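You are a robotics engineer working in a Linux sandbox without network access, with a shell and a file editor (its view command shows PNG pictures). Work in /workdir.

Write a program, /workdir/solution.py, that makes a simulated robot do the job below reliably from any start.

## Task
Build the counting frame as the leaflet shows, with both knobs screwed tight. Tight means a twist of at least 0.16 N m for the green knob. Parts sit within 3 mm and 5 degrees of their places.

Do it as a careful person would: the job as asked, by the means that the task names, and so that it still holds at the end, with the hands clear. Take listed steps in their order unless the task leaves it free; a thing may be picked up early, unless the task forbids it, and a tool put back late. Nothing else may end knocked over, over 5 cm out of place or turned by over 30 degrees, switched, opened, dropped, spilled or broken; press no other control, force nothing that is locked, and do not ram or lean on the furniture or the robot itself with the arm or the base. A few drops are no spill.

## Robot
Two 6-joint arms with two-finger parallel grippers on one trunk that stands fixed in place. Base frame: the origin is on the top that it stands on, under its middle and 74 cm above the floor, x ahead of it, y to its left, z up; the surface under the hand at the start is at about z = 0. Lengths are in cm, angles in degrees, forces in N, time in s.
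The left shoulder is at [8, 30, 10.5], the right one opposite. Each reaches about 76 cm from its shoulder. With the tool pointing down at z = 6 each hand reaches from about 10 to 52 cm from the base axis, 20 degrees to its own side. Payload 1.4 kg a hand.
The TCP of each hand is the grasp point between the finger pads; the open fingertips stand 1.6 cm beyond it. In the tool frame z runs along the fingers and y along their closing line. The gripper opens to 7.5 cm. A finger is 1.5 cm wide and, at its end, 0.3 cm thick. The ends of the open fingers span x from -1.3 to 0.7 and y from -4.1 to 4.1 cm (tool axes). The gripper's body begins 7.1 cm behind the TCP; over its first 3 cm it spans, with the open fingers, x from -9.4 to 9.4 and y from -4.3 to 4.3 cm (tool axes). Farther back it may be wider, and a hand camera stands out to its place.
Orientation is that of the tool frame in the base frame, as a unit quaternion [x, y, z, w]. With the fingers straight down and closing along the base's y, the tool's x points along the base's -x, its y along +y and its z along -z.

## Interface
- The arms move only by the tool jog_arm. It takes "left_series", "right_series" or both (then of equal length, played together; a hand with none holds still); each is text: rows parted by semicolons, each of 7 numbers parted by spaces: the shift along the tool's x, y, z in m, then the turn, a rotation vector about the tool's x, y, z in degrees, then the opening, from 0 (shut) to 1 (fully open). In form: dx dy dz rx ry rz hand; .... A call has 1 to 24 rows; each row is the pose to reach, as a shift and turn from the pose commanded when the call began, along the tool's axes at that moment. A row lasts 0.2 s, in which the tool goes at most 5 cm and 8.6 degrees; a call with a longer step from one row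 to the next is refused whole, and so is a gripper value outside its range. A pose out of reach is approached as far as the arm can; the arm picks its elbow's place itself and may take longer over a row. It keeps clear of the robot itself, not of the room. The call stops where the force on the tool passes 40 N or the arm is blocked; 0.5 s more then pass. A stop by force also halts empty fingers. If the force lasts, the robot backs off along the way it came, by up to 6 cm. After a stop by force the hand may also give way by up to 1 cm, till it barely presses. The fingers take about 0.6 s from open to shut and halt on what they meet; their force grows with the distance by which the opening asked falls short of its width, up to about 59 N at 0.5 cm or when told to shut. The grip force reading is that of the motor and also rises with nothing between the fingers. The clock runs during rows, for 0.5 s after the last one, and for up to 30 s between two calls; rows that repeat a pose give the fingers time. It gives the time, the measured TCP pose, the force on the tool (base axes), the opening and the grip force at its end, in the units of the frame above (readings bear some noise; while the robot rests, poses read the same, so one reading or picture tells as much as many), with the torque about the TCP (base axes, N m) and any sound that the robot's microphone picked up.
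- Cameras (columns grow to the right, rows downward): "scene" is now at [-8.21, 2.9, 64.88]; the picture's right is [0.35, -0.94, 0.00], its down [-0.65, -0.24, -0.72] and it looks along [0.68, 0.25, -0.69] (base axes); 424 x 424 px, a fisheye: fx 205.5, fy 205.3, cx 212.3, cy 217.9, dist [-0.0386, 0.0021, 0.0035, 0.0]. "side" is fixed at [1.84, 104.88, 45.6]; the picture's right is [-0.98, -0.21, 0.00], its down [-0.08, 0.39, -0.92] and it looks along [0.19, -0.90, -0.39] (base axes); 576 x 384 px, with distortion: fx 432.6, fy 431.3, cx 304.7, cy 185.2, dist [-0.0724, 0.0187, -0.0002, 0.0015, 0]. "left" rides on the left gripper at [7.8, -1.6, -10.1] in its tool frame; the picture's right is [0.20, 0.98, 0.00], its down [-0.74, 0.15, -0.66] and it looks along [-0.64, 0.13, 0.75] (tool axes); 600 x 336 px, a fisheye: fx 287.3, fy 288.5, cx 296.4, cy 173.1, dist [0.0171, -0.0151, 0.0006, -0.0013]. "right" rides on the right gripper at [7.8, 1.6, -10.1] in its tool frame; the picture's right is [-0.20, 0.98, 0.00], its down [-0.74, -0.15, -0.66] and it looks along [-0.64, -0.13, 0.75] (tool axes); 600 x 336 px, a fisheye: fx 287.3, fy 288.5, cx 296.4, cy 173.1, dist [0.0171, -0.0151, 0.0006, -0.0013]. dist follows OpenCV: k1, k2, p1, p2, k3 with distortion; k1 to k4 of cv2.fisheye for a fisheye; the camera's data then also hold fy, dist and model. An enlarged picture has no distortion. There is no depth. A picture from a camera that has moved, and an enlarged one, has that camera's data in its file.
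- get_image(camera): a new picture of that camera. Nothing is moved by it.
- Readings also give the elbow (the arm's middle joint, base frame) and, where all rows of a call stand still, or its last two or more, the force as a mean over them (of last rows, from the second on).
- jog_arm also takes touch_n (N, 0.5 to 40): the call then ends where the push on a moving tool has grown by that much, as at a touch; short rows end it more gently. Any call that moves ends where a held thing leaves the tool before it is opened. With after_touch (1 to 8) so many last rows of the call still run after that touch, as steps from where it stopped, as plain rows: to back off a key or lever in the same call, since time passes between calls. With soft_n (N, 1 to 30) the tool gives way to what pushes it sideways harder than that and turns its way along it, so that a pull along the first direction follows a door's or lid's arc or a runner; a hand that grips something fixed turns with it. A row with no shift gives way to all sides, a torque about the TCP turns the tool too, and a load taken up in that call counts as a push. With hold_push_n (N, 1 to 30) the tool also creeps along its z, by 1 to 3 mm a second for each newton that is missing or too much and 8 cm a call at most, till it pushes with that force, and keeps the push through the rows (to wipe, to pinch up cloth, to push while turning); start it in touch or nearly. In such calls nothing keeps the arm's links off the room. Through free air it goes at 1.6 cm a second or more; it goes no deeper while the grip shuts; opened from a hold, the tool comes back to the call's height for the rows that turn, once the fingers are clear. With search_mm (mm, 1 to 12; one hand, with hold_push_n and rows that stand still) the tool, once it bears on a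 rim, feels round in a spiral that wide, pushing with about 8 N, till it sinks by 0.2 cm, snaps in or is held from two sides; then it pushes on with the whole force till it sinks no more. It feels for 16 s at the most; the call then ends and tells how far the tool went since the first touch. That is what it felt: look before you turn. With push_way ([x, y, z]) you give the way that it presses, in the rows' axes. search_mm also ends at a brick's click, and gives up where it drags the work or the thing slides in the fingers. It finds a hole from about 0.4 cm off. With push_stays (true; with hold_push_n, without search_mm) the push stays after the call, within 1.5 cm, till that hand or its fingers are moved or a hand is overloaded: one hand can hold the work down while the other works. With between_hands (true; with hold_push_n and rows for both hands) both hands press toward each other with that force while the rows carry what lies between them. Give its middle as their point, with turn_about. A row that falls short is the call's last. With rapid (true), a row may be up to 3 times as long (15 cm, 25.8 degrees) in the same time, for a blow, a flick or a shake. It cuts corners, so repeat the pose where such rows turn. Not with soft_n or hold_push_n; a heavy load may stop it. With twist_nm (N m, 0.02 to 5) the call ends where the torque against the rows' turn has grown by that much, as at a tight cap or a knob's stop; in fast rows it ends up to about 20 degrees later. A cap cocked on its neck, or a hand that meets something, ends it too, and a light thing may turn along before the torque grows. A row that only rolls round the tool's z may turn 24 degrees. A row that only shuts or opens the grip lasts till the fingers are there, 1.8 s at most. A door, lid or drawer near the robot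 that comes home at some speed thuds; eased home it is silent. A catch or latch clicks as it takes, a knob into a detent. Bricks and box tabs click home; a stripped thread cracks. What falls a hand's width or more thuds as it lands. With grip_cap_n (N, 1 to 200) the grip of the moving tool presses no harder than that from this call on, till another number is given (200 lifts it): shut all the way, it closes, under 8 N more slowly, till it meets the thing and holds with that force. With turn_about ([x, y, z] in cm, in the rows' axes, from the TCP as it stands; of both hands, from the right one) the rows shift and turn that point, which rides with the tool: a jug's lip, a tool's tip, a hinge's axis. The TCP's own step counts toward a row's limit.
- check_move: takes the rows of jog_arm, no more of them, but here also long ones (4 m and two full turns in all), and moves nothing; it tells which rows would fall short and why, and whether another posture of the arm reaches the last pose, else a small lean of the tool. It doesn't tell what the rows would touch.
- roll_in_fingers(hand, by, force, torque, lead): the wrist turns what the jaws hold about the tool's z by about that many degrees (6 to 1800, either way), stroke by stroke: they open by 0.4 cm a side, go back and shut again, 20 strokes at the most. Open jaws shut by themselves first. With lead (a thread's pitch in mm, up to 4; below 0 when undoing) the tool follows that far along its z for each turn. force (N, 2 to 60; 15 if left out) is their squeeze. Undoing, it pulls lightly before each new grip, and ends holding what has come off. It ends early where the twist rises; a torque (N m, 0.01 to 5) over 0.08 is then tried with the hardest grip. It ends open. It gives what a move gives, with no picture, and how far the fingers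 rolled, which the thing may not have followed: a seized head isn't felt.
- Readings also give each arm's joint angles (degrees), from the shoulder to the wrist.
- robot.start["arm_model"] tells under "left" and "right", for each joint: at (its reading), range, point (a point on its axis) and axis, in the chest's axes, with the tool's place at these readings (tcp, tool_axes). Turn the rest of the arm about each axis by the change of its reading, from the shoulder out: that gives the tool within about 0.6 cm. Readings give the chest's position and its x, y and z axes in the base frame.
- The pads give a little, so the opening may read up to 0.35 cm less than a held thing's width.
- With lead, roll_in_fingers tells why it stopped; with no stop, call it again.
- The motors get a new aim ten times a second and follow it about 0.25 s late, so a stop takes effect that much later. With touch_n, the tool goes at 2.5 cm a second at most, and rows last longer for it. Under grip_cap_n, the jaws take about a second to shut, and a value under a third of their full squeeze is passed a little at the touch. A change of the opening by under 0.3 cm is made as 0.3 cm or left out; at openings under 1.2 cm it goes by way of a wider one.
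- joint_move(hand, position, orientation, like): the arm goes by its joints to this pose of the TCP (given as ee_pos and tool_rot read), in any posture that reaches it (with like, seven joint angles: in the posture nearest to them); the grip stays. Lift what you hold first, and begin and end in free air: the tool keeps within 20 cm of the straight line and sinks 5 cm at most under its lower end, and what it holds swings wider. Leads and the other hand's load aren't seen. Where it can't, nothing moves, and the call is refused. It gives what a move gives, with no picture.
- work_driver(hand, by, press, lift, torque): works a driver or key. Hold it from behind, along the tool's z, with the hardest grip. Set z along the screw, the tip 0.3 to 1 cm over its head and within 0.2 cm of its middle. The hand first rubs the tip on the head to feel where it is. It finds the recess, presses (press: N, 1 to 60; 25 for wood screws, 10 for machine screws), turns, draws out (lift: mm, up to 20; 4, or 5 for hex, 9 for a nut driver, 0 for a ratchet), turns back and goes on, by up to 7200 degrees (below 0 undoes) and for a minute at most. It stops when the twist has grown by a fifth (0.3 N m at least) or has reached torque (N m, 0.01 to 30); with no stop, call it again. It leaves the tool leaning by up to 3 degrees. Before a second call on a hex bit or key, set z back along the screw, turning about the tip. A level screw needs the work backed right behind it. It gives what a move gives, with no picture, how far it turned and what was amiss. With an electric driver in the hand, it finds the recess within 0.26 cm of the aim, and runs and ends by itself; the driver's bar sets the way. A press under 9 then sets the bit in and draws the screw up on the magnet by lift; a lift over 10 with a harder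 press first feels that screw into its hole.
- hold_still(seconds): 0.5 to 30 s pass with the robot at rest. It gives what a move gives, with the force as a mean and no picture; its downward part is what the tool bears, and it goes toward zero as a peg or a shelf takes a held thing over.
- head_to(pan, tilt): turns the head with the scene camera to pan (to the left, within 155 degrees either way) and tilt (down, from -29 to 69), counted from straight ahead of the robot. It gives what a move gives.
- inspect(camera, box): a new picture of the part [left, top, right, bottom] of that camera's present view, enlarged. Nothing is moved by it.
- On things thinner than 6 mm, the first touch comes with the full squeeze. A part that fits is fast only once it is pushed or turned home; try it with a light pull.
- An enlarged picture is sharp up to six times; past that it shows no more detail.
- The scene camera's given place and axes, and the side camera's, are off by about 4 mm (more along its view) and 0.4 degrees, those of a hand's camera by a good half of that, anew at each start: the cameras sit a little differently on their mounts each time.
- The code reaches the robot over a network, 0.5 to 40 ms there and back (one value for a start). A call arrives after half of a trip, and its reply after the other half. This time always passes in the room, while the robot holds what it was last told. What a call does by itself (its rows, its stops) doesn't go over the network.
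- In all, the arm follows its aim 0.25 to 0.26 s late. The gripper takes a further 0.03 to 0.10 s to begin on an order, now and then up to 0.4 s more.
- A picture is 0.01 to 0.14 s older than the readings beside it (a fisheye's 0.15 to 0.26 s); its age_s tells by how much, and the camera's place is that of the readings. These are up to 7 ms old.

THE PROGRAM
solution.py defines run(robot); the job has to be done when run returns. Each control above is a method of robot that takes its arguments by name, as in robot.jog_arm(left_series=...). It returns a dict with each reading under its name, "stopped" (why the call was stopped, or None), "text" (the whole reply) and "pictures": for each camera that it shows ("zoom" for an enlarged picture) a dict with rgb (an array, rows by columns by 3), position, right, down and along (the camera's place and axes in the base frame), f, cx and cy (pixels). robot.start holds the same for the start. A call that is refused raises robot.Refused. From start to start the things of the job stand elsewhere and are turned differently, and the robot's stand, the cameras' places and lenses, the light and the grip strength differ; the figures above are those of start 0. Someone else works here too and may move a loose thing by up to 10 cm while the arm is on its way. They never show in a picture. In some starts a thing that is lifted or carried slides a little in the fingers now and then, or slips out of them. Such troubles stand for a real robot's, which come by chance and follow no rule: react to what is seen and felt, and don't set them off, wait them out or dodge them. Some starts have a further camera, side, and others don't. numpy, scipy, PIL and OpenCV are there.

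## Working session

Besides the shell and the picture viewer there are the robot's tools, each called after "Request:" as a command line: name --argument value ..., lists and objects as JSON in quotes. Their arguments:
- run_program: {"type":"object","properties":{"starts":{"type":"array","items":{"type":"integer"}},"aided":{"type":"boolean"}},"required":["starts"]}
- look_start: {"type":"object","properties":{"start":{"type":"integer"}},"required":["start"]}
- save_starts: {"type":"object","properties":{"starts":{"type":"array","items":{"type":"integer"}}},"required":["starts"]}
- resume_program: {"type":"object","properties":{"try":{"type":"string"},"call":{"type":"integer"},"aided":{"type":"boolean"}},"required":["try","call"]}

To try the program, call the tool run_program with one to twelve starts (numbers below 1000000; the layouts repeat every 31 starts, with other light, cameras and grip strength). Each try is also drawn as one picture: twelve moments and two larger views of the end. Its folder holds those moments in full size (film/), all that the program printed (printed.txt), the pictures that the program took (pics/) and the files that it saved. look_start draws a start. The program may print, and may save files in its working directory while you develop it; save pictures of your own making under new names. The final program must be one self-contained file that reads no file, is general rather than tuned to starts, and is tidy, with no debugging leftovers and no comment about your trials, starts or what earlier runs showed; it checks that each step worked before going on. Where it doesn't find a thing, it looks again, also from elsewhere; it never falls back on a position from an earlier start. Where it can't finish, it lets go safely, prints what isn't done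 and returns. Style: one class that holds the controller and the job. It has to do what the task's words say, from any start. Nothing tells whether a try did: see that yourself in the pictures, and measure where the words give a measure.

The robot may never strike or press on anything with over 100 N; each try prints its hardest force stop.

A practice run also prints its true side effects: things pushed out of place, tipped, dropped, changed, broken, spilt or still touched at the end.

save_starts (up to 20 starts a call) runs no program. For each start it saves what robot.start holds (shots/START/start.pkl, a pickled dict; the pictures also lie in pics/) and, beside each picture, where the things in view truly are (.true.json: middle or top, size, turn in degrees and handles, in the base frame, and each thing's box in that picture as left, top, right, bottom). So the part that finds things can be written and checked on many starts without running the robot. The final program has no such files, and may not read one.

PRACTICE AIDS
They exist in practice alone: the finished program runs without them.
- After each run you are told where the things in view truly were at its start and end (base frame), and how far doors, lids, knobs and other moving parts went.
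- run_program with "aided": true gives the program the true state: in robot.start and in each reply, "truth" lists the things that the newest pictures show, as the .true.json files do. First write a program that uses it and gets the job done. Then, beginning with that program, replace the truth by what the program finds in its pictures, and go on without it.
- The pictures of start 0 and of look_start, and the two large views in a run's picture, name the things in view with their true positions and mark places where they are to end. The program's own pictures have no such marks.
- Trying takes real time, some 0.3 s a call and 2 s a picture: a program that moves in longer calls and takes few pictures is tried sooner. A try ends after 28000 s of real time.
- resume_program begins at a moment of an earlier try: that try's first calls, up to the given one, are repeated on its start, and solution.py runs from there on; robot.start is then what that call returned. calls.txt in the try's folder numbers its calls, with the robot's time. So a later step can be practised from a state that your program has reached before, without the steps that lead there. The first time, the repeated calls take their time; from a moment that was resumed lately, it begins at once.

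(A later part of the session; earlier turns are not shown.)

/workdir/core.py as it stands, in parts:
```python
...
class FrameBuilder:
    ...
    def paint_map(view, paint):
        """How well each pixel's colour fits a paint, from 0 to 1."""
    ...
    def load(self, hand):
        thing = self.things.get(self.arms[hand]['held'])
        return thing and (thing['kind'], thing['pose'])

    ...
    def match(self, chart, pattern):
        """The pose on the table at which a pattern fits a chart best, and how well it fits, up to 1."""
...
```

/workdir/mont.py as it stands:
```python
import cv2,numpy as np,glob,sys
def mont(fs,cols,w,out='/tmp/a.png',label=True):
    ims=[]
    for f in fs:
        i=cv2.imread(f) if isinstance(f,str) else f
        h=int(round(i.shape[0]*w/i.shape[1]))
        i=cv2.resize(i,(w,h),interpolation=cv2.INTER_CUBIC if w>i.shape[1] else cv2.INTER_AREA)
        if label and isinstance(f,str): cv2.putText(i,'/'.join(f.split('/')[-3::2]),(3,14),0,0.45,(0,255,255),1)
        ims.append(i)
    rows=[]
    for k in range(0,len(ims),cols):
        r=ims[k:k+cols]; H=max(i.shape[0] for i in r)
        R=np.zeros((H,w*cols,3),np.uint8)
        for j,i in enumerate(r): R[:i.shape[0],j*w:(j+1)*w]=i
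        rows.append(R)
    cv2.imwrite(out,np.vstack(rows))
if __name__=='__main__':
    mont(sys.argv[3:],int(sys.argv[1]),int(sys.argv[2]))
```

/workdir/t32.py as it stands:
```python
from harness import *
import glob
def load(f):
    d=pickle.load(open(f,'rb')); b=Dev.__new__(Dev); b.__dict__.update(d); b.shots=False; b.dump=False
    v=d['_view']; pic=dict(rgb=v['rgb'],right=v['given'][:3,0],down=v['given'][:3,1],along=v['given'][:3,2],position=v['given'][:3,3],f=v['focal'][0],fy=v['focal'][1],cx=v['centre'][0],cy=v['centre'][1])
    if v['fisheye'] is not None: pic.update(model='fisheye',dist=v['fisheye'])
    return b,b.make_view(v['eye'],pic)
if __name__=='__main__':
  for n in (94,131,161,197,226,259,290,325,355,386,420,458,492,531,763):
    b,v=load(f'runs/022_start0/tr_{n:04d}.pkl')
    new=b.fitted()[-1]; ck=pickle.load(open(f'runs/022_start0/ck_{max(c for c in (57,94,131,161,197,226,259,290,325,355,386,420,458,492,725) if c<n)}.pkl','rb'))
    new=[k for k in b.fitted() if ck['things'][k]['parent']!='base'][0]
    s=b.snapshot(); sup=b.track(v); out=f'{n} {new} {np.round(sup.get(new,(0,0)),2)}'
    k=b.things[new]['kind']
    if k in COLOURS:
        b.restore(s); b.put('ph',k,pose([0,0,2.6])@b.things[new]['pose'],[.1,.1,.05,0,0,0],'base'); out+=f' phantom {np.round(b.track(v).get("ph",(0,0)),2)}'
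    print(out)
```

Request:
run_program --starts '[12,13,14,15]' --aided true

```text
start 12: the program ran to its end; ended at 1409 s after 825 calls; force stops 0; side effects: none; picture: runs/035_start12/film.png
truly, at the start (base frame, cm): counting frame base middle [20.5, 13.1, 9.3], turned -43.0 degrees; wooden rod middle [25.0, -14.0, 8.5], turned -61.0 degrees; wooden rod middle [27.2, -17.9, 8.5], turned -61.0 degrees; wooden rod middle [29.4, -21.8, 8.5], turned -61.0 degrees; red wooden bead middle [26.4, 41.0, 1.8], turned -83.0 degrees; red wooden bead middle [20.8, 33.9, 1.8], turned -83.0 degrees; yellow wooden bead middle [19.3, 46.6, 1.8], turned -83.0 degrees; yellow wooden bead middle [33.5, 35.4, 1.8], turned -83.0 degrees; yellow wooden bead middle [25.6, 47.3, 1.8], turned -83.0 degrees; blue wooden bead middle [20.0, 40.2, 1.8], turned -83.0 degrees; blue wooden bead middle [27.1, 34.6, 1.8], turned -83.0 degrees; blue wooden bead middle [32.0, 48.1, 1.8], turned -83.0 degrees; blue wooden bead middle [32.7, 41.7, 1.8], turned -83.0 degrees; top rail middle [40.3, 15.0, 0.9], turned -82.0 degrees; green knob middle [18.4, -2.6, 1.2], turned -173.0 degrees; green knob middle [17.5, -13.2, 1.2], turned 173.0 degrees
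truly, at the end (base frame, cm): counting frame base middle [21.6, 13.4, 9.3], turned -46.0 degrees; wooden rod middle [21.6, 13.4, 8.7], turned -34.0 degrees; wooden rod middle [18.1, 17.0, 8.7], turned -15.0 degrees; wooden rod middle [25.1, 9.8, 8.7], turned -34.0 degrees; red wooden bead middle [18.1, 17.0, 4.1], turned -164.0 degrees; red wooden bead middle [18.1, 17.0, 6.7], turned -82.0 degrees; yellow wooden bead middle [21.6, 13.4, 9.3], turned -135.0 degrees; yellow wooden bead middle [21.6, 13.4, 4.1], turned -143.0 degrees; yellow wooden bead middle [21.6, 13.4, 6.7], turned -157.0 degrees; blue wooden bead middle [25.2, 9.8, 11.9], turned 156.0 degrees; blue wooden bead middle [25.1, 9.8, 4.1], turned -153.0 degrees; blue wooden bead middle [25.2, 9.8, 9.3], turned -153.0 degrees; blue wooden bead middle [25.2, 9.8, 6.7], turned -153.0 degrees; top rail middle [21.6, 13.4, 16.7], turned -46.0 degrees; green knob middle [14.7, 20.4, 18.7], turned -145.0 degrees; green knob middle [28.4, 6.4, 18.7], turned -148.0 degrees
  [813] !! None ["left hand out of reach, approached as far as the arm can: row 1 (row 1: the arm can't take that pose from this posture; short by 0.0 cm and 3.0 degrees) [tighten(9.8,) @682]
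Setback: the left hand was stopped. [tighten(9.8,) @682]
The counting frame is built. [tighten(9.8,) @682]
real time 1889 calls 825 t 1406.9 [tighten(9.8,) @682]

start 13: the program ran to its end; ended at 662 s after 400 calls; force stops 0; side effects: none; picture: runs/035_start13/film.png
truly, at the start (base frame, cm): counting frame base middle [15.1, -8.0, 9.3], turned -146.0 degrees; wooden rod middle [31.9, -36.1, 8.5], turned -90.0 degrees; wooden rod middle [31.9, -40.6, 8.5], turned -90.0 degrees; wooden rod middle [31.9, -45.1, 8.5], turned -90.0 degrees; red wooden bead middle [28.0, 13.6, 1.8], turned -93.0 degrees; red wooden bead middle [21.3, 7.5, 1.8], turned -93.0 degrees; yellow wooden bead middle [22.0, 20.3, 1.8], turned -93.0 degrees; yellow wooden bead middle [34.1, 6.9, 1.8], turned -93.0 degrees; yellow wooden bead middle [28.4, 20.0, 1.8], turned -93.0 degrees; blue wooden bead middle [21.6, 13.9, 1.8], turned -93.0 degrees; blue wooden bead middle [27.7, 7.2, 1.8], turned -93.0 degrees; blue wooden bead middle [34.7, 19.7, 1.8], turned -93.0 degrees; blue wooden bead middle [34.4, 13.3, 1.8], turned -93.0 degrees; top rail middle [39.6, -12.4, 0.9], turned 71.0 degrees; green knob middle [13.5, -37.5, 1.2], turned 124.0 degrees; green knob middle [43.3, -36.8, 1.2], turned 162.0 degrees
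truly, at the end (base frame, cm): counting frame base middle [15.3, -8.9, 9.3], turned -141.0 degrees; wooden rod middle [38.7, -31.4, 0.5], turned -161.0 degrees; wooden rod middle [15.3, -8.9, 8.7], turned -21.0 degrees; wooden rod middle [19.2, -5.7, 8.7], turned -21.0 degrees; red wooden bead middle [28.0, 13.6, 1.8], turned -93.0 degrees; red wooden bead middle [21.3, 7.5, 1.8], turned -93.0 degrees; yellow wooden bead middle [22.0, 20.3, 1.8], turned -93.0 degrees; yellow wooden bead middle [34.1, 6.9, 1.8], turned -93.0 degrees; yellow wooden bead middle [28.4, 20.0, 1.8], turned -93.0 degrees; blue wooden bead middle [21.6, 13.9, 1.8], turned -93.0 degrees; blue wooden bead middle [27.7, 7.2, 1.8], turned -93.0 degrees; blue wooden bead middle [34.7, 19.7, 1.8], turned -93.0 degrees; blue wooden bead middle [34.4, 13.3, 1.8], turned -93.0 degrees; top rail middle [39.6, -12.4, 0.9], turned 71.0 degrees; green knob middle [13.5, -37.5, 1.2], turned 124.0 degrees; green knob middle [43.3, -36.8, 1.2], turned 162.0 degrees
Setback: the rod 2 is not where it was. [fit_rod('rod', 5.0, 0.7) @78]
Setback: the rod 2 is not where it was. [fit_rod('rod', 5.0, 0.7) @103]
Setback: the rod 2 is not where it was. [fit_rod('rod', 5.0, 0.7) @120]
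NOTE tries 6 [fit_rod('rod', 5.0, 0.7) @129]
Setback: the rod 2 is not where it was. [fit_rod('rod', 5.0, 0.7) @129]
Setback: the rod 2 is not where it was. [fit_rod('rod', 5.0, 0.7) @329]
Setback: the rod 2 is not where it was. [fit_rod('rod', 5.0, 0.7) @387]
Not done: a rod, a red bead, a red bead, a yellow bead, a yellow bead, a yellow bead, a blue bead, a blue bead, a blue bead, a blue bead, a rail, a knob, a knob, tighteni [fit_rod('rod', 5.0, 0.7) @387]
real time 744 calls 400 t 662.3 [fit_rod('rod', 5.0, 0.7) @387]

start 14: the program ran to its end; ended at 1474 s after 855 calls; force stops 0; side effects: none; picture: runs/035_start14/film.png
truly, at the start (base frame, cm): counting frame base middle [21.8, 18.7, 9.3], turned -178.0 degrees; wooden rod middle [30.5, -13.4, 8.5], turned -99.0 degrees; wooden rod middle [29.8, -17.9, 8.5], turned -99.0 degrees; wooden rod middle [29.0, -21.9, 8.5], turned -100.0 degrees; red wooden bead middle [25.3, 43.7, 1.8], turned -81.0 degrees; red wooden bead middle [20.0, 36.3, 1.8], turned -81.0 degrees; yellow wooden bead middle [18.0, 49.0, 1.8], turned -81.0 degrees; yellow wooden bead middle [32.7, 38.4, 1.8], turned -81.0 degrees; yellow wooden bead middle [24.3, 50.0, 1.8], turned -81.0 degrees; blue wooden bead middle [19.0, 42.6, 1.8], turned -81.0 degrees; blue wooden bead middle [26.3, 37.3, 1.8], turned -81.0 degrees; blue wooden bead middle [30.6, 51.0, 1.8], turned -81.0 degrees; blue wooden bead middle [31.7, 44.7, 1.8], turned -81.0 degrees; top rail middle [41.3, 11.9, 0.9], turned 73.0 degrees; green knob middle [10.9, 4.7, 1.2], turned -120.0 degrees; green knob middle [30.7, 9.5, 1.2], turned -166.0 degrees
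truly, at the end (base frame, cm): counting frame base middle [21.7, 18.8, 9.3], turned -177.0 degrees; wooden rod middle [26.7, 19.1, 8.7], turned -75.0 degrees; wooden rod middle [16.7, 18.6, 8.7], turned -31.0 degrees; wooden rod middle [21.7, 18.8, 8.7], turned -83.0 degrees; red wooden bead middle [26.7, 19.1, 4.1], turned -152.0 degrees; red wooden bead middle [26.7, 19.1, 6.7], turned -78.0 degrees; yellow wooden bead middle [21.7, 18.8, 9.3], turned 175.0 degrees; yellow wooden bead middle [21.7, 18.8, 4.1], turned -127.0 degrees; yellow wooden bead middle [21.7, 18.8, 6.7], turned -137.0 degrees; blue wooden bead middle [16.7, 18.5, 11.9], turned 157.0 degrees; blue wooden bead middle [16.7, 18.5, 9.3], turned -154.0 degrees; blue wooden bead middle [16.6, 18.5, 6.7], turned -157.0 degrees; blue wooden bead middle [16.6, 18.5, 4.1], turned -140.0 degrees; top rail middle [21.7, 18.8, 16.7], turned -177.0 degrees; green knob middle [31.4, 19.2, 18.7], turned -68.0 degrees; green knob middle [11.9, 18.4, 18.7], turned -148.0 degrees
NOTE tries 3 [fit_rod('rod', 0.0, 0.7) @55]
  [809] !! None ["right hand out of reach, approached as far as the arm can: row 1 (row 1: the arm can't take that pose from this posture; short by 0.0 cm and 3.0 degrees [tighten(9.8,) @650]
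Setback: the right hand was stopped. [tighten(9.8,) @650]
The counting frame is built. [tighten(9.8,) @825]
real time 1931 calls 855 t 1471.8 [tighten(9.8,) @825]

start 15: the program ran to its end; ended at 1324 s after 773 calls; force stops 0; side effects: none; picture: runs/035_start15/film.png
truly, at the start (base frame, cm): counting frame base middle [21.0, -6.1, 9.3], turned 179.0 degrees; wooden rod middle [42.7, -16.2, 8.5], turned -92.0 degrees; wooden rod middle [42.6, -20.7, 8.5], turned -92.0 degrees; wooden rod middle [42.5, -25.2, 8.5], turned -92.0 degrees; red wooden bead middle [27.9, 35.0, 1.8], turned -100.0 degrees; red wooden bead middle [20.5, 29.8, 1.8], turned -100.0 degrees; yellow wooden bead middle [22.7, 42.4, 1.8], turned -100.0 degrees; yellow wooden bead middle [33.1, 27.6, 1.8], turned -100.0 degrees; yellow wooden bead middle [29.0, 41.3, 1.8], turned -100.0 degrees; blue wooden bead middle [21.6, 36.1, 1.8], turned -100.0 degrees; blue wooden bead middle [26.8, 28.7, 1.8], turned -100.0 degrees; blue wooden bead middle [35.3, 40.3, 1.8], turned -100.0 degrees; blue wooden bead middle [34.2, 33.9, 1.8], turned -100.0 degrees; top rail middle [33.6, 10.5, 0.9], turned -172.0 degrees; green knob middle [39.0, -2.9, 1.2], turned -121.0 degrees; green knob middle [32.7, -26.2, 1.2], turned -168.0 degrees
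truly, at the end (base frame, cm): counting frame base middle [21.1, -6.3, 9.3], turned -179.0 degrees; wooden rod middle [16.1, -6.4, 8.7], turned -15.0 degrees; wooden rod middle [21.1, -6.3, 8.7], turned -45.0 degrees; wooden rod middle [26.1, -6.3, 8.7], turned -15.0 degrees; red wooden bead middle [26.1, -6.3, 4.1], turned -175.0 degrees; red wooden bead middle [26.2, -6.3, 6.7], turned -157.0 degrees; yellow wooden bead middle [21.1, -6.4, 9.3], turned 142.0 degrees; yellow wooden bead middle [21.2, -6.4, 6.7], turned -159.0 degrees; yellow wooden bead middle [21.1, -6.4, 4.1], turned -173.0 degrees; blue wooden bead middle [16.2, -6.4, 11.9], turned 118.0 degrees; blue wooden bead middle [16.1, -6.4, 6.7], turned 141.0 degrees; blue wooden bead middle [16.2, -6.4, 9.3], turned -170.0 degrees; blue wooden bead middle [16.2, -6.4, 4.1], turned 170.0 degrees; top rail middle [21.2, -6.3, 16.7], turned -179.0 degrees; green knob middle [11.3, -6.4, 18.7], turned -109.0 degrees; green knob middle [30.9, -6.2, 18.7], turned -104.0 degrees
Setback: the blue 4 is not where it was. [thread_bead('blue', 5.0, 6.7) @298]
The counting frame is built. [tighten(9.8,) @631]
real time 1738 calls 773 t 1321.5 [tighten(9.8,) @631]
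```

```bash
cd /workdir; awk '/== fit_rod\(.rod., 5.0/{c++} c>=1' runs/035_start13/log.txt | grep -v "^     " | cut -c1-210 | head -110
```

```text
== fit_rod('rod', 5.0, 0.7) real 116: call 78 t=126.1
APPROACH right rod 2 [ 31.6  -36.05  13.71] tilt 14
  [79] travel right [ 0.15 -0.03  0.21] rot [-0.1 -0.2  0.3] [-13.  -9.  98.  73.  92.   3.] 1.9
  [80] confirm right ['rod 2'] 0.62/51 | 0.66/51 [-0.07 -0.04  0.  ]
  [81] glide [ 0.16 -0.    0.21] rot [-0.  -0.1  0. ] F [4.7, 0.5, 3.4]
  [82] confirm right ['rod 2'] 0.68/62 | 0.71/61 [-0.03 -0.01  0.  ]
  [83] glide [-0.02 -0.03  0.09] rot [ 0.1 -0.2 -0. ] F [3.0, 0.9, 2.1]
  [83] at rod 2: true [31.9, -36.3, 8.5] yaw -90.0 tilt 0 | est-true [ 0.05  0.09 -0.11] lean 0.5
  [84] see right f287 rod 2:0.71/73 [-0.03 -0.01  0.  ]
  [86] glide [-0.03 -0.06  0.12] rot [0.  0.1 0. ] F [-3.6, 2.8, -4.9]
  [87] confirm right ['rod 2'] 0.68/44 | 0.68/44 [ 0.17 -0.12  0.08]
  [87] taken: width 0.88 grip [ 2.85 -0.05 13.08] rod 2: true [31.9, -36.3, 11.9] yaw -90.0 tilt 0 | est-true [ 0.1  -0.06 -0.09] lean 0.2
  [88] travel right [ 0.1  -0.25  0.05] rot [-0.4  0.2 -0.3] [ 79. -19. 105.  76.  96.  32.] 2.9
  [89] confirm right ['rod 2', 'base'] 0.17/35 0.73/166 | 0.19/49 0.73/166 | 0.17/35 0.72/167 [0. 0. 0.] [0. 0. 0.]
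Setback: the rod 2 is not where it was.
  [90] glide [ 0.22 -0.01  0.15] rot [-0.2 -0.  -0.1] F [-1.5, -2.8, -6.4]
  [92] travel right  [-65.  -1.  61.  79.  90.   1.] 5.5
  [103] see scene f642 base:0.66/304 [ 0.09 -0.04 -0.  ]
  [103] see scene f206 base:0.42/125 [-0.01  0.    0.  ]
  [103] see scene f379 base:0.75/85 [ 0. -0. -0.]
  [103] see scene f455 base:0.72/227 [-0.01 -0.   -0.  ]
  [103] see scene f394 
  [103] see scene f520 base:0.82/61 [-0.  0.  0.]
  [103] see scene f597 base:0.73/144 [ 0. -0. -0.]
  [103] see scene f523 
SURVEY wanting []
== fit_rod('rod', 5.0, 0.7) real 150: call 103 t=156.8
  [104] confirm right ['rod 2'] 0.53/40 | 0.43/38 [ 0.14 -0.49  0.71]
  [107] travel right [-0.3   0.08  0.08] rot [ 0.3  0.1 -0. ] [ 80. -18. 105.  76.  95.  32.] 8.0
  [108] confirm right ['rod 2', 'base'] 0.10/15 0.74/179 | 0.24/44 0.74/179 | 0.10/15 0.74/179 [0. 0. 0.] [0. 0. 0.]
Setback: the rod 2 is not where it was.
  [109] glide [0.11 0.04 0.22] rot [ 0.2 -0.1  0. ] F [-2.2, -2.0, -3.2]
  [112] travel right  [-65.  -1.  62.  79.  90.   1.] 8.4
  [120] see scene f642 base:0.66/304 [-0. -0. -0.]
  [120] see scene f206 base:0.43/125 [0. 0. 0.]
  [120] see scene f379 base:0.77/85 [0. 0. 0.]
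  [120] see scene f455 base:0.71/227 [-0.01 -0.    0.  ]
  [120] see scene f394 
  [120] see scene f520 base:0.82/61 [-0.  0.  0.]
  [120] see scene f593 base:0.73/142 [ 0. -0. -0.]
  [120] see scene f523 
SURVEY wanting []
== fit_rod('rod', 5.0, 0.7) real 180: call 120 t=186.8
  [121] confirm right ['rod 2'] 0.16/50 | 0.17/45 [0. 0. 0.]
Setback: the rod 2 is not where it was.
  [129] see scene f642 base:0.66/304 [-0. -0.  0.]
  [129] see scene f206 base:0.43/125 [ 0.    0.01 -0.  ]
  [129] see scene f379 base:0.76/85 [ 0.  0. -0.]
  [129] see scene f451 base:0.71/225 [-0. -0. -0.]
  [129] see scene f394 
  [129] see scene f520 base:0.82/61 [-0.  0.  0.]
  [129] see scene f597 base:0.73/144 [ 0. -0.  0.]
  [129] see scene f523 
SURVEY wanting []
== fit_rod('rod', 5.0, 0.7) real 191: call 129 t=186.8
  [130] confirm right ['rod 2'] 0.34/38 | 0.31/29 [ 0.45 -2.07  1.22]
  [133] travel right [-0.61  0.29  0.12] rot [ 0.7  1.3 -0.1] [ 72. -12. 102.  82.  87.  41.] 10.0
  [134] confirm right ['rod 2', 'base'] 0.26/40 0.78/185 | 0.30/48 0.78/184 | 0.26/40 0.78/185 [-0.34  0.01  0.16] [-0.01  0.   -0.  ]
  [137] settle x2 0.14 -> 0.02
  [138] see right f287 base:0.74/190 [ 0.   -0.01  0.  ] rod 2:0.16/21 [ 0.03 -0.03 -0.04]
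  [139] see right f1126 base:0.71/591 [-0.    0.02 -0.  ] rod 2:0.08/38 [-0.01 -0.01  0.04] rod 3:0.15/15
  [143] see scene f1183 base:0.58/364 [-0.02  0.   -0.  ] rod 2:0.09/38 [-0.37 -0.15 -0.27]
  [145] settle x1 0.11 -> 0.02
  [146] see right f287 base:0.75/187 [ 0. -0. -0.] rod 2:0.16/15 [-0.03  0.05  0.02]
  [147] see right f1125 base:0.71/614 [-0.01  0.01 -0.  ] rod 2:0.02/31 [-0.01 -0.    0.  ] rod 3:0.11/20
  [148] see scene f1199 base:0.59/373 [-0.03 -0.04 -0.  ] rod 2:0.03/36 [-0.04 -0.03 -0.02]
  [148] poised rod 2: true [9.8, -11.3, 11.3] yaw -42.0 tilt 8 | est-true [1.   0.41 0.42] lean 2.9 | base  est-true [-0.12 -0.08 -0.  ] lean 0.0
  [149] nod short 0.46 F [-0.2, -2.2, 9.0] rod 2: true [9.8, -11.0, 10.7] yaw -43.0 tilt 10 | est-true [0.96 0.39 0.25] lean 1.2
  [150] glide [0.41 0.29 2.21] rot [ 4.5 -2.8 -0. ] F [2.9, -1.0, 21.8]
  [151] see right f287 base:0.71/193 [-0. -0.  0.] rod 2:0.11/15 [-0.01 -0.27  0.05]
  [152] glide [ 0.13 -0.06  0.07] rot [-0.1 -0.6 -0.2] F [0.6, -4.0, -4.1]
  [153] confirm right ['rod 2', 'base'] 0.08/32 0.76/180 | 0.27/32 0.76/182 | 0.08/32 0.76/180 [ 0.04 -0.08 -0.15] [-0.01 -0.03 -0.  ]
  [158] settle x4 0.24 -> 0.08
  [159] see right f287 base:0.78/184 [ 0.01 -0.01 -0.  ] rod 2:0.27/27 [-0.06 -0.01 -0.02]
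  [160] see right f1143 base:0.72/588 [ 0.    0.02 -0.  ] rod 2:0.09/50 [ 0.01  0.01 -0.01]
  [161] see scene f1201 base:0.58/372 [-0.02 -0.    0.  ] rod 2:0.04/42 [-0.29 -0.12 -0.21]
  [166] settle x4 0.13 -> 0.04
  [167] see right f287 base:0.77/185 [ 0. -0. -0.] rod 2:0.29/19 [-0.04  0.01  0.01]
  [168] see right f1130 base:0.71/610 [-0.    0.01 -0.  ] rod 2:0.03/37 [-0.   -0.01  0.  ] rod 3:0.11/19
  [169] see scene f1181 base:0.57/372 [-0.01 -0.01 -0.  ] rod 2:0.02/38 [-0.03 -0.01 -0.01]
  [169] poised rod 2: true [9.2, -11.5, 11.9] yaw -43.0 tilt 16 | est-true [ 1.48  0.57 -0.22] lean 2.8 | base  est-true [-0.16 -0.12 -0.  ] lean 0.0
  [170] nod short 0.23 F [-0.5, -3.1, 2.1] rod 2: true [9.4, -11.0, 10.5] yaw -43.0 tilt 19 | est-true [ 1.33  0.51 -0.37] lean 1.8
  [171] glide [-0.1  -0.08  1.63] rot [ 2.8 -0.9  0.2] F [2.0, 1.0, 18.9]
  [172] see right f287 base:0.73/198 [ 0. -0. -0.] rod 2:0.19/15 [ 0.06 -0.02  0.04]
  [173] glide [ 0.07  0.1  -0.07] rot [-0.3 -0.2  0.3] F [0.9, -3.5, -4.1]
  [174] confirm right ['rod 2', 'base'] 0.21/25 0.77/180 | 0.27/26 0.77/181 | 0.20/25 0.78/180 [-0.01  0.11  0.01] [ 0.01  0.05 -0.  ]
  [179] settle x4 0.42 -> 0.35
  [180] see right f287 base:0.78/186 [ 0.01 -0.03 -0.  ] rod 2:0.20/30 [-0.05  0.03 -0.02]
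  [181] see right f1166 base:0.71/600 [-0.    0.02 -0.  ] rod 2:0.10/76 [ 0.   -0.01  0.  ]
  [182] see scene f1186 base:0.57/369 [-0.02 -0.05 -0.  ] rod 2:0.02/37 [-0.01 -0.04 -0.  ]
  [186] settle x4 0.44 -> 0.37
  [187] see right f287 base:0.78/186 [ 0. -0. -0.] rod 2:0.22/24 [0.05 0.03 0.01]
  [188] see right f1157 base:0.72/603 [-0.  0. -0.] rod 2:0.02/49 [-0.   -0.01  0.01]
  [189] see scene f1186 base:0.58/370 [-0.01 -0.01 -0.  ] rod 2:0.02/38 [-0.   -0.01 -0.01]
  [193] settle x4 0.44 -> 0.42
  [194] see right f287 base:0.78/184 [ 0. -0. -0.] rod 2:0.19/22 [0.03 0.02 0.  ]
  [195] see right f1176 base:0.71/608 [-0.  0. -0.] rod 2:0.01/39 [-0.   -0.01  0.01]
  [196] see scene f1186 base:0.58/371 [-0.01 -0.01  0.  ] rod 2:0.02/37 [-0.01 -0.01 -0.  ]
  [200] settle x4 0.49 -> 0.41
  [201] see right f287 base:0.77/189 [ 0. -0. -0.] rod 2:0.18/28 [-0.06  0.08  0.  ]
  [202] see right f1140 base:0.72/601 [-0.  0. -0.] rod 2:0.07/71 [-0.   -0.01  0.  ]
  [203] see scene f1186 base:0.57/366 [-0.01 -0.01  0.  ] rod 2:0.05/38 [0.01 0.   0.  ]
  [203] poised rod 2: true [9.0, -11.4, 11.5] yaw -42.0 tilt 18 | est-true [ 1.59  0.69 -0.22] lean 2.9 | base  est-true [-0.18 -0.15 -0.  ] lean 0.0
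  [204] nod short 0.10 F [0.9, -2.2, 0.7] rod 2: true [9.0, -11.0, 10.4] yaw -43.0 tilt 21 | est-true [ 1.42  0.59 -0.46] lean 1.9
  [205] glide [-0.13  0.04  1.44] rot [2.2 0.  0.1] F [0.8, 1.9, 13.8]
  [206] see right f287 base:0.75/200 [ 0. -0. -0.] rod 2:0.23/27 [-0.03  0.09  0.06]
  [207] glide [0.2  0.01 0.2 ] rot [-0.1 -0.4  0.2] F [-1.8, -3.1, -4.3]
  [208] confirm right ['rod 2', 'base'] 0.21/35 0.79/174 | 0.26/36 0.80/174 | 0.21/35 0.80/174 [-0.04  0.07 -0.  ] [0.04 0.   0.  ]
  [213] settle x4 0.28 -> 0.53
  [214] see right f287 base:0.78/185 [-0.01 -0.02  0.  ] rod 2:0.18/26 [ 0.12 -0.05 -0.02]
```

```bash
cd /workdir/runs/035_start13; python3 ../../mont.py 3 640 ov_0087_right.jpg ov_0089_right.jpg ov_0104_right.jpg ov_0108_right.jpg ov_0121_right.jpg ov_0130_right.jpg ov_0134_right.jpg ov_0139_right.jpg ov_0143_scene.jpg; cd /workdir; python3 - <<'E'
import pickle
log=pickle.load(open('runs/035_start13/log.pkl','rb'))
for n,name,k,r in log:
    if n in(84,87,89,104,108,121,130,134): print(n,r.get('right_gripper_width'),[(t['centre'],t['yaw'],t['tilt']) for t in r.get('truth',[]) if 'rod' in t['name']])
E
```

```text
84 None [([31.9, -36.3, 8.5], -90.0, 0), ([15.1, -8.0, 8.7], -26.0, 0), ([19.2, -5.2, 8.7], -26.0, 0)]
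87 None [([31.9, -36.3, 11.9], -90.0, 0), ([15.1, -8.0, 8.7], -26.0, 0), ([19.2, -5.2, 8.7], -26.0, 0)]
89 None [([11.0, -11.0, 12.6], -26.0, 1), ([15.1, -8.0, 8.7], -26.0, 0), ([19.2, -5.2, 8.7], -26.0, 0)]
104 None [([21.4, -60.2, 26.3], -141.0, 20), ([15.1, -8.0, 8.7], -26.0, 0), ([19.2, -5.2, 8.7], -26.0, 0)]
108 None [([10.2, -10.9, 12.2], -26.0, 2), ([15.1, -8.0, 8.7], -26.0, 0), ([19.2, -5.2, 8.7], -26.0, 0)]
121 None [([21.4, -60.0, 25.6], -141.0, 19), ([15.1, -8.0, 8.7], -26.0, 0), ([19.2, -5.2, 8.7], -26.0, 0)]
130 None [([21.3, -60.0, 25.6], -141.0, 19), ([15.1, -8.0, 8.7], -26.0, 0), ([19.2, -5.2, 8.7], -26.0, 0)]
134 None [([8.9, -10.9, 12.3], -42.0, 14), ([15.1, -8.0, 8.7], -26.0, 0), ([19.2, -5.2, 8.7], -26.0, 0)]
```

View /tmp/a.png

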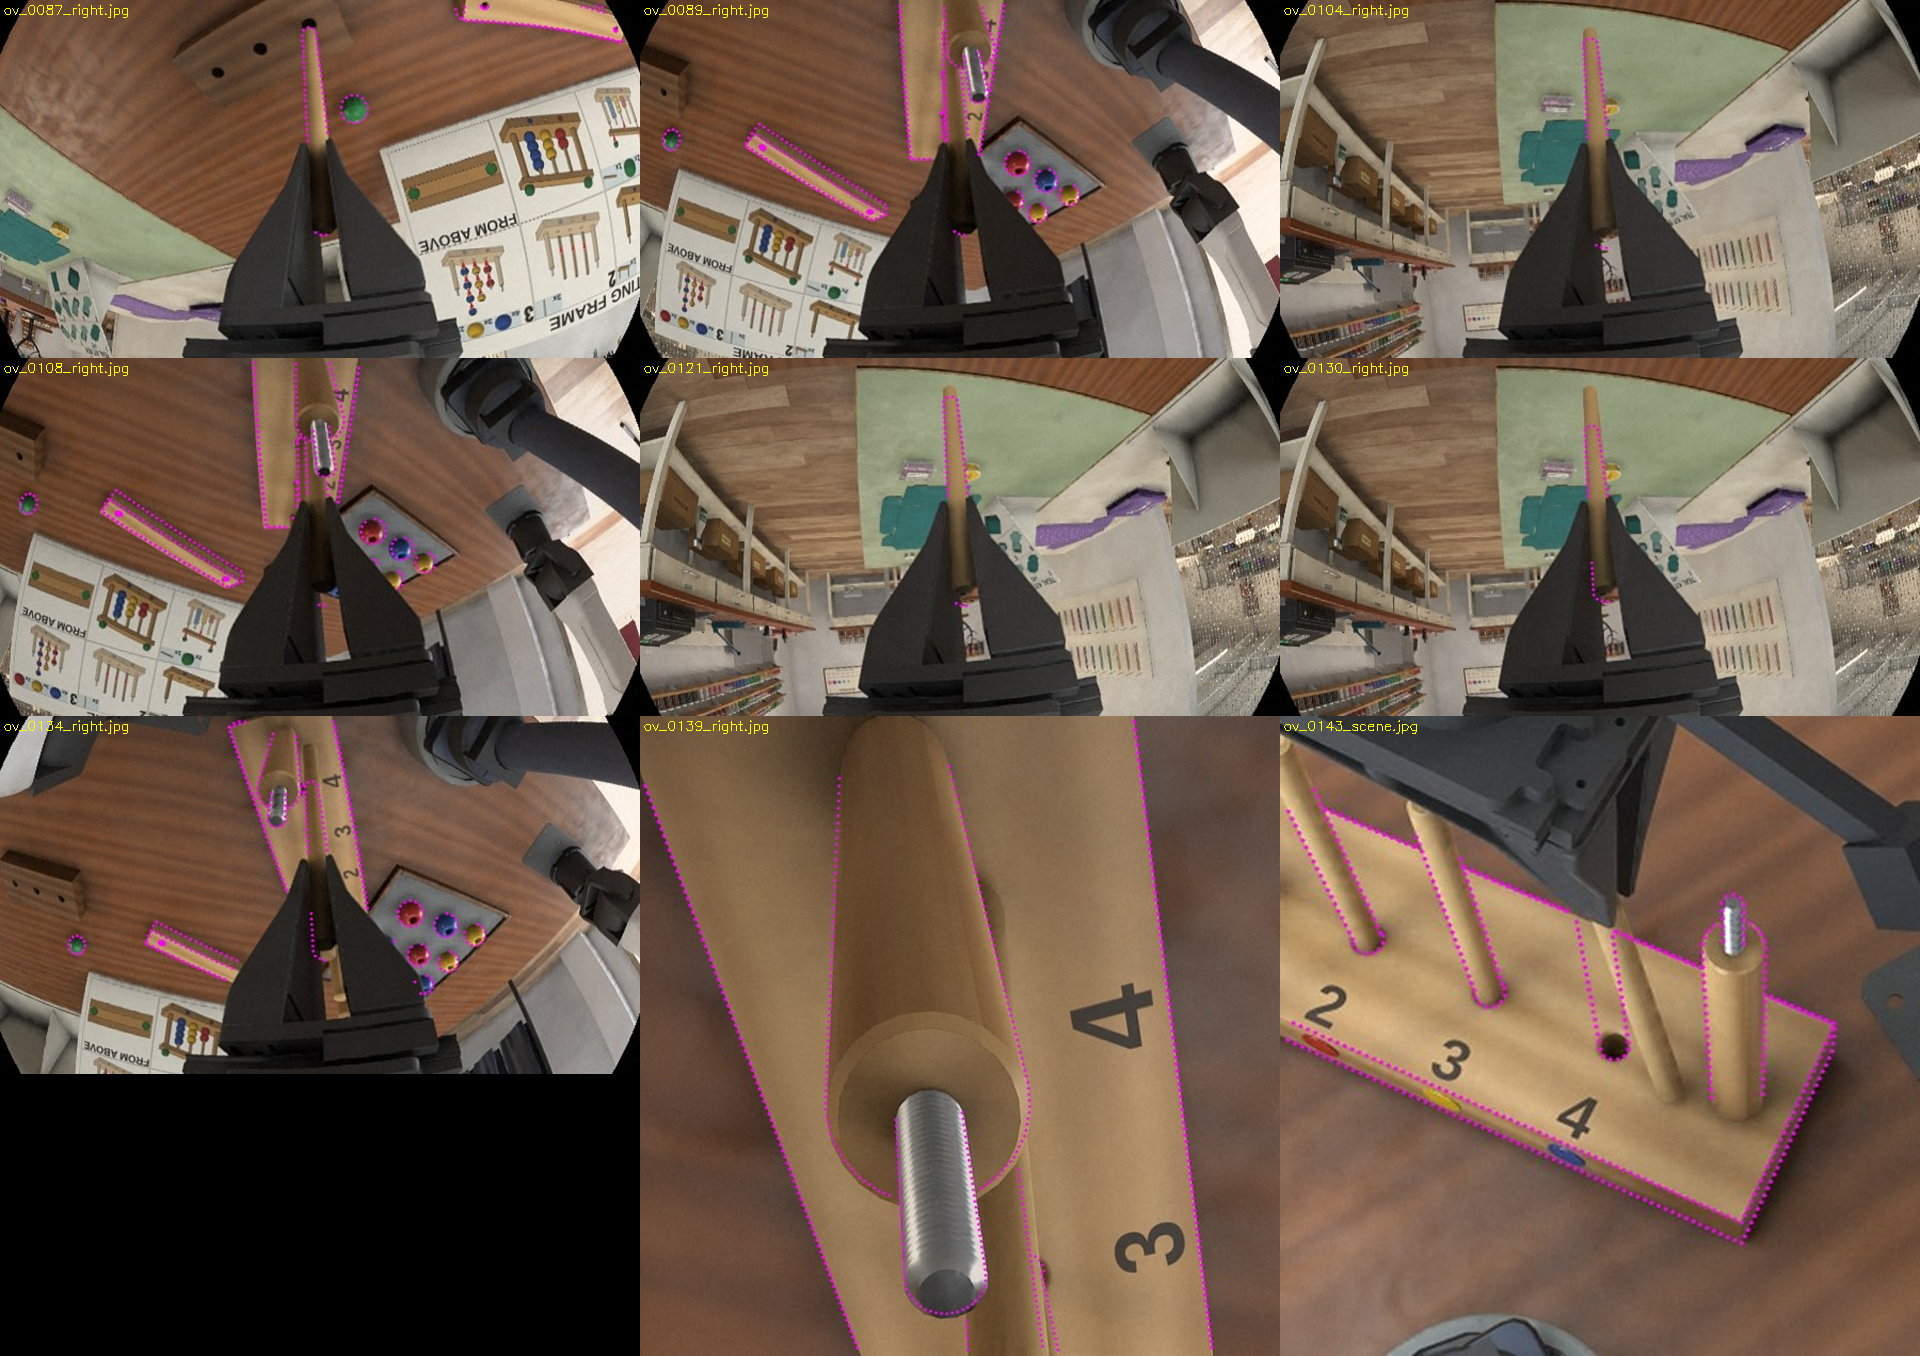

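```bash
cd /workdir; cat > /tmp/p.py <<'E'
import re,glob,numpy as np,os
from collections import defaultdict
S=defaultdict(list)
for d in sorted(glob.glob('runs/0[23][0589]_*')):
    f=d+'/log.txt' if os.path.exists(d+'/log.txt') else d+'/printed.txt'
    if int(d[5:8])<28 or '035_start13' in d: continue
    for l in open(f):
        m=re.match(r"\s+\[(\d+)\] confirm (\w+) \[(.*?)\] (.*?) \[",l)
        if m:
            names=re.findall(r"'(.*?)'",m[3]); hyp=[[tuple(map(float,x.split('/'))) for x in h.split()] for h in m[4].split(' | ')]
            for i,n in enumerate(names):
                k=n.split()[0]; k='bead' if k in('red','blue','yellow') else k
                best=max(h[i] for h in hyp); S[k,m[2]=='scene',len(names)].append((*best,d[5:],m[1]))
        m=re.match(r"\s+\[(\d+)\] see scene f(\d+) (.*)",l)
        if m:
            for n,a,b in re.findall(r"(rod \d|rail|knob \d):([\d.]+)/(\d+) \[",m[3]): S[n.split()[0],'poise',0].append((float(a),int(b),d[5:],m[1]))
for k,v in sorted(S.items(),key=str):
    a=np.array([x[:2] for x in v]); print(k,len(v),'share',np.percentile(a[:,0],[0,5,25,50]).round(2),'n',np.percentile(a[:,1],[0,10,50]),[x for x in sorted(v)[:3]])
E
python3 /tmp/p.py; cat > /tmp/q.py <<'E'
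import sys; sys.path.insert(0,'/workdir')
from t32 import *
for n in (87,104,121):
    b,v=load(f'runs/035_start13/tr_{n:04d}.pkl'); 
    cv2.imwrite(f'/tmp/o_{n}.png',np.hstack([v['rgb'][:,200:400,::-1],np.dstack([b.paint_map(v,'wood')[:,200:400]*255]*3)]).astype(np.uint8))
    print(n,'tint',v['tint'],[(y,round(float(v['greenness'][y,x]),2),round(float(v['warmth'][y,x]),2),round(float(v['level'][y,x]),2)) for y,x in((32,291),(50,293),(80,294),(110,296),(60,340))])
E
python3 /tmp/q.py; python3 mont.py 3 600 /tmp/o_87.png /tmp/o_104.png /tmp/o_121.png
```

```text
('base', False, 1) 233 share [0.   0.31 0.56 0.64] n [ 0.  9. 24.] [(0.0, 0.0, '035_start12', '688'), (0.0, 0.0, '035_start12', '691'), (0.24, 24.0, '035_start14', '792')]
('base', False, 2) 214 share [0.   0.   0.56 0.64] n [ 0.   0.  80.5] [(0.0, 0.0, '029_start17', '452'), (0.0, 0.0, '029_start28', '448'), (0.0, 0.0, '029_start28', '466')]
('base', True, 1) 86 share [0.37 0.46 0.61 0.63] n [ 90. 113. 193.] [(0.37, 101.0, '029_start28', '689'), (0.39, 97.0, '029_start28', '666'), (0.41, 122.0, '029_start28', '620')]
('bead', False, 1) 304 share [0.   0.59 0.67 0.74] n [26. 30. 33.] [(0.0, 32.0, '035_start15', '301'), (0.0, 33.0, '028_start10', '383'), (0.0, 33.0, '028_start3', '332')]
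('bead', False, 2) 99 share [0.58 0.65 0.73 0.78] n [28. 30. 32.] [(0.58, 31.0, '029_start17', '321'), (0.59, 30.0, '029_start17', '292'), (0.63, 29.0, '028_start3', '124')]
('knob', 'poise', 0) 74 share [0.   0.   0.37 0.66] n [ 1.   3.  13.5] [(0.0, 1, '035_start14', '505'), (0.0, 2, '029_start1', '541'), (0.0, 2, '029_start1', '545')]
('knob', False, 1) 68 share [0.45 0.53 0.61 0.65] n [24. 27. 29.] [(0.45, 27.0, '028_start3', '419'), (0.49, 33.0, '028_start10', '473'), (0.5, 31.0, '030_start28', '715')]
('knob', False, 2) 40 share [0.48 0.49 0.56 0.6 ] n [24. 26. 29.] [(0.48, 27.0, '035_start15', '488'), (0.49, 27.0, '028_start10', '694'), (0.49, 27.0, '028_start3', '439')]
('rail', 'poise', 0) 68 share [0.   0.   0.13 0.33] n [ 7.  55.  61.5] [(0.0, 7, '029_start28', '631'), (0.0, 7, '029_start28', '646'), (0.0, 7, '029_start28', '661')]
('rail', False, 1) 47 share [0.26 0.4  0.68 0.74] n [ 68.   71.6 142. ] [(0.26, 175.0, '029_start28', '721'), (0.36, 70.0, '029_start17', '449'), (0.39, 77.0, '029_start17', '444')]
('rail', False, 2) 40 share [0.26 0.34 0.56 0.65] n [ 71.   74.7 144.5] [(0.26, 137.0, '029_start28', '635'), (0.29, 172.0, '029_start28', '707'), (0.34, 124.0, '029_start28', '650')]
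('rod', 'poise', 0) 83 share [0.18 0.23 0.3  0.35] n [25. 30. 44.] [(0.18, 44, '030_start6', '85'), (0.19, 43, '030_start6', '89'), (0.21, 43, '030_start6', '80')]
('rod', False, 1) 99 share [0.38 0.52 0.66 0.71] n [45. 49. 55.] [(0.38, 67.0, '035_start12', '73'), (0.43, 56.0, '035_start12', '71'), (0.45, 74.0, '035_start14', '62')]
('rod', False, 2) 35 share [0.3  0.39 0.45 0.53] n [34. 46. 49.] [(0.3, 48.0, '030_start6', '107'), (0.35, 52.0, '030_start6', '74'), (0.41, 34.0, '028_start10', '35')]
87 tint 0.012240290641784668 [(32, 0.16, 0.59, 4.86), (50, 0.16, 0.56, 4.98), (80, 0.15, 0.58, 4.92), (110, 0.16, 0.58, 4.93), (60, -0.05, 0.71, 4.53)]
104 tint 0.012240290641784668 [(32, 0.15, 0.57, 4.94), (50, 0.15, 0.57, 4.95), (80, 0.15, 0.57, 4.92), (110, 0.16, 0.56, 4.94), (60, 0.27, 0.18, 5.08)]
121 tint 0.012240290641784668 [(32, 0.16, 0.57, 4.98), (50, 0.16, 0.57, 4.98), (80, 0.16, 0.57, 4.98), (110, 0.16, 0.56, 4.98), (60, 0.27, 0.17, 5.14)]
```

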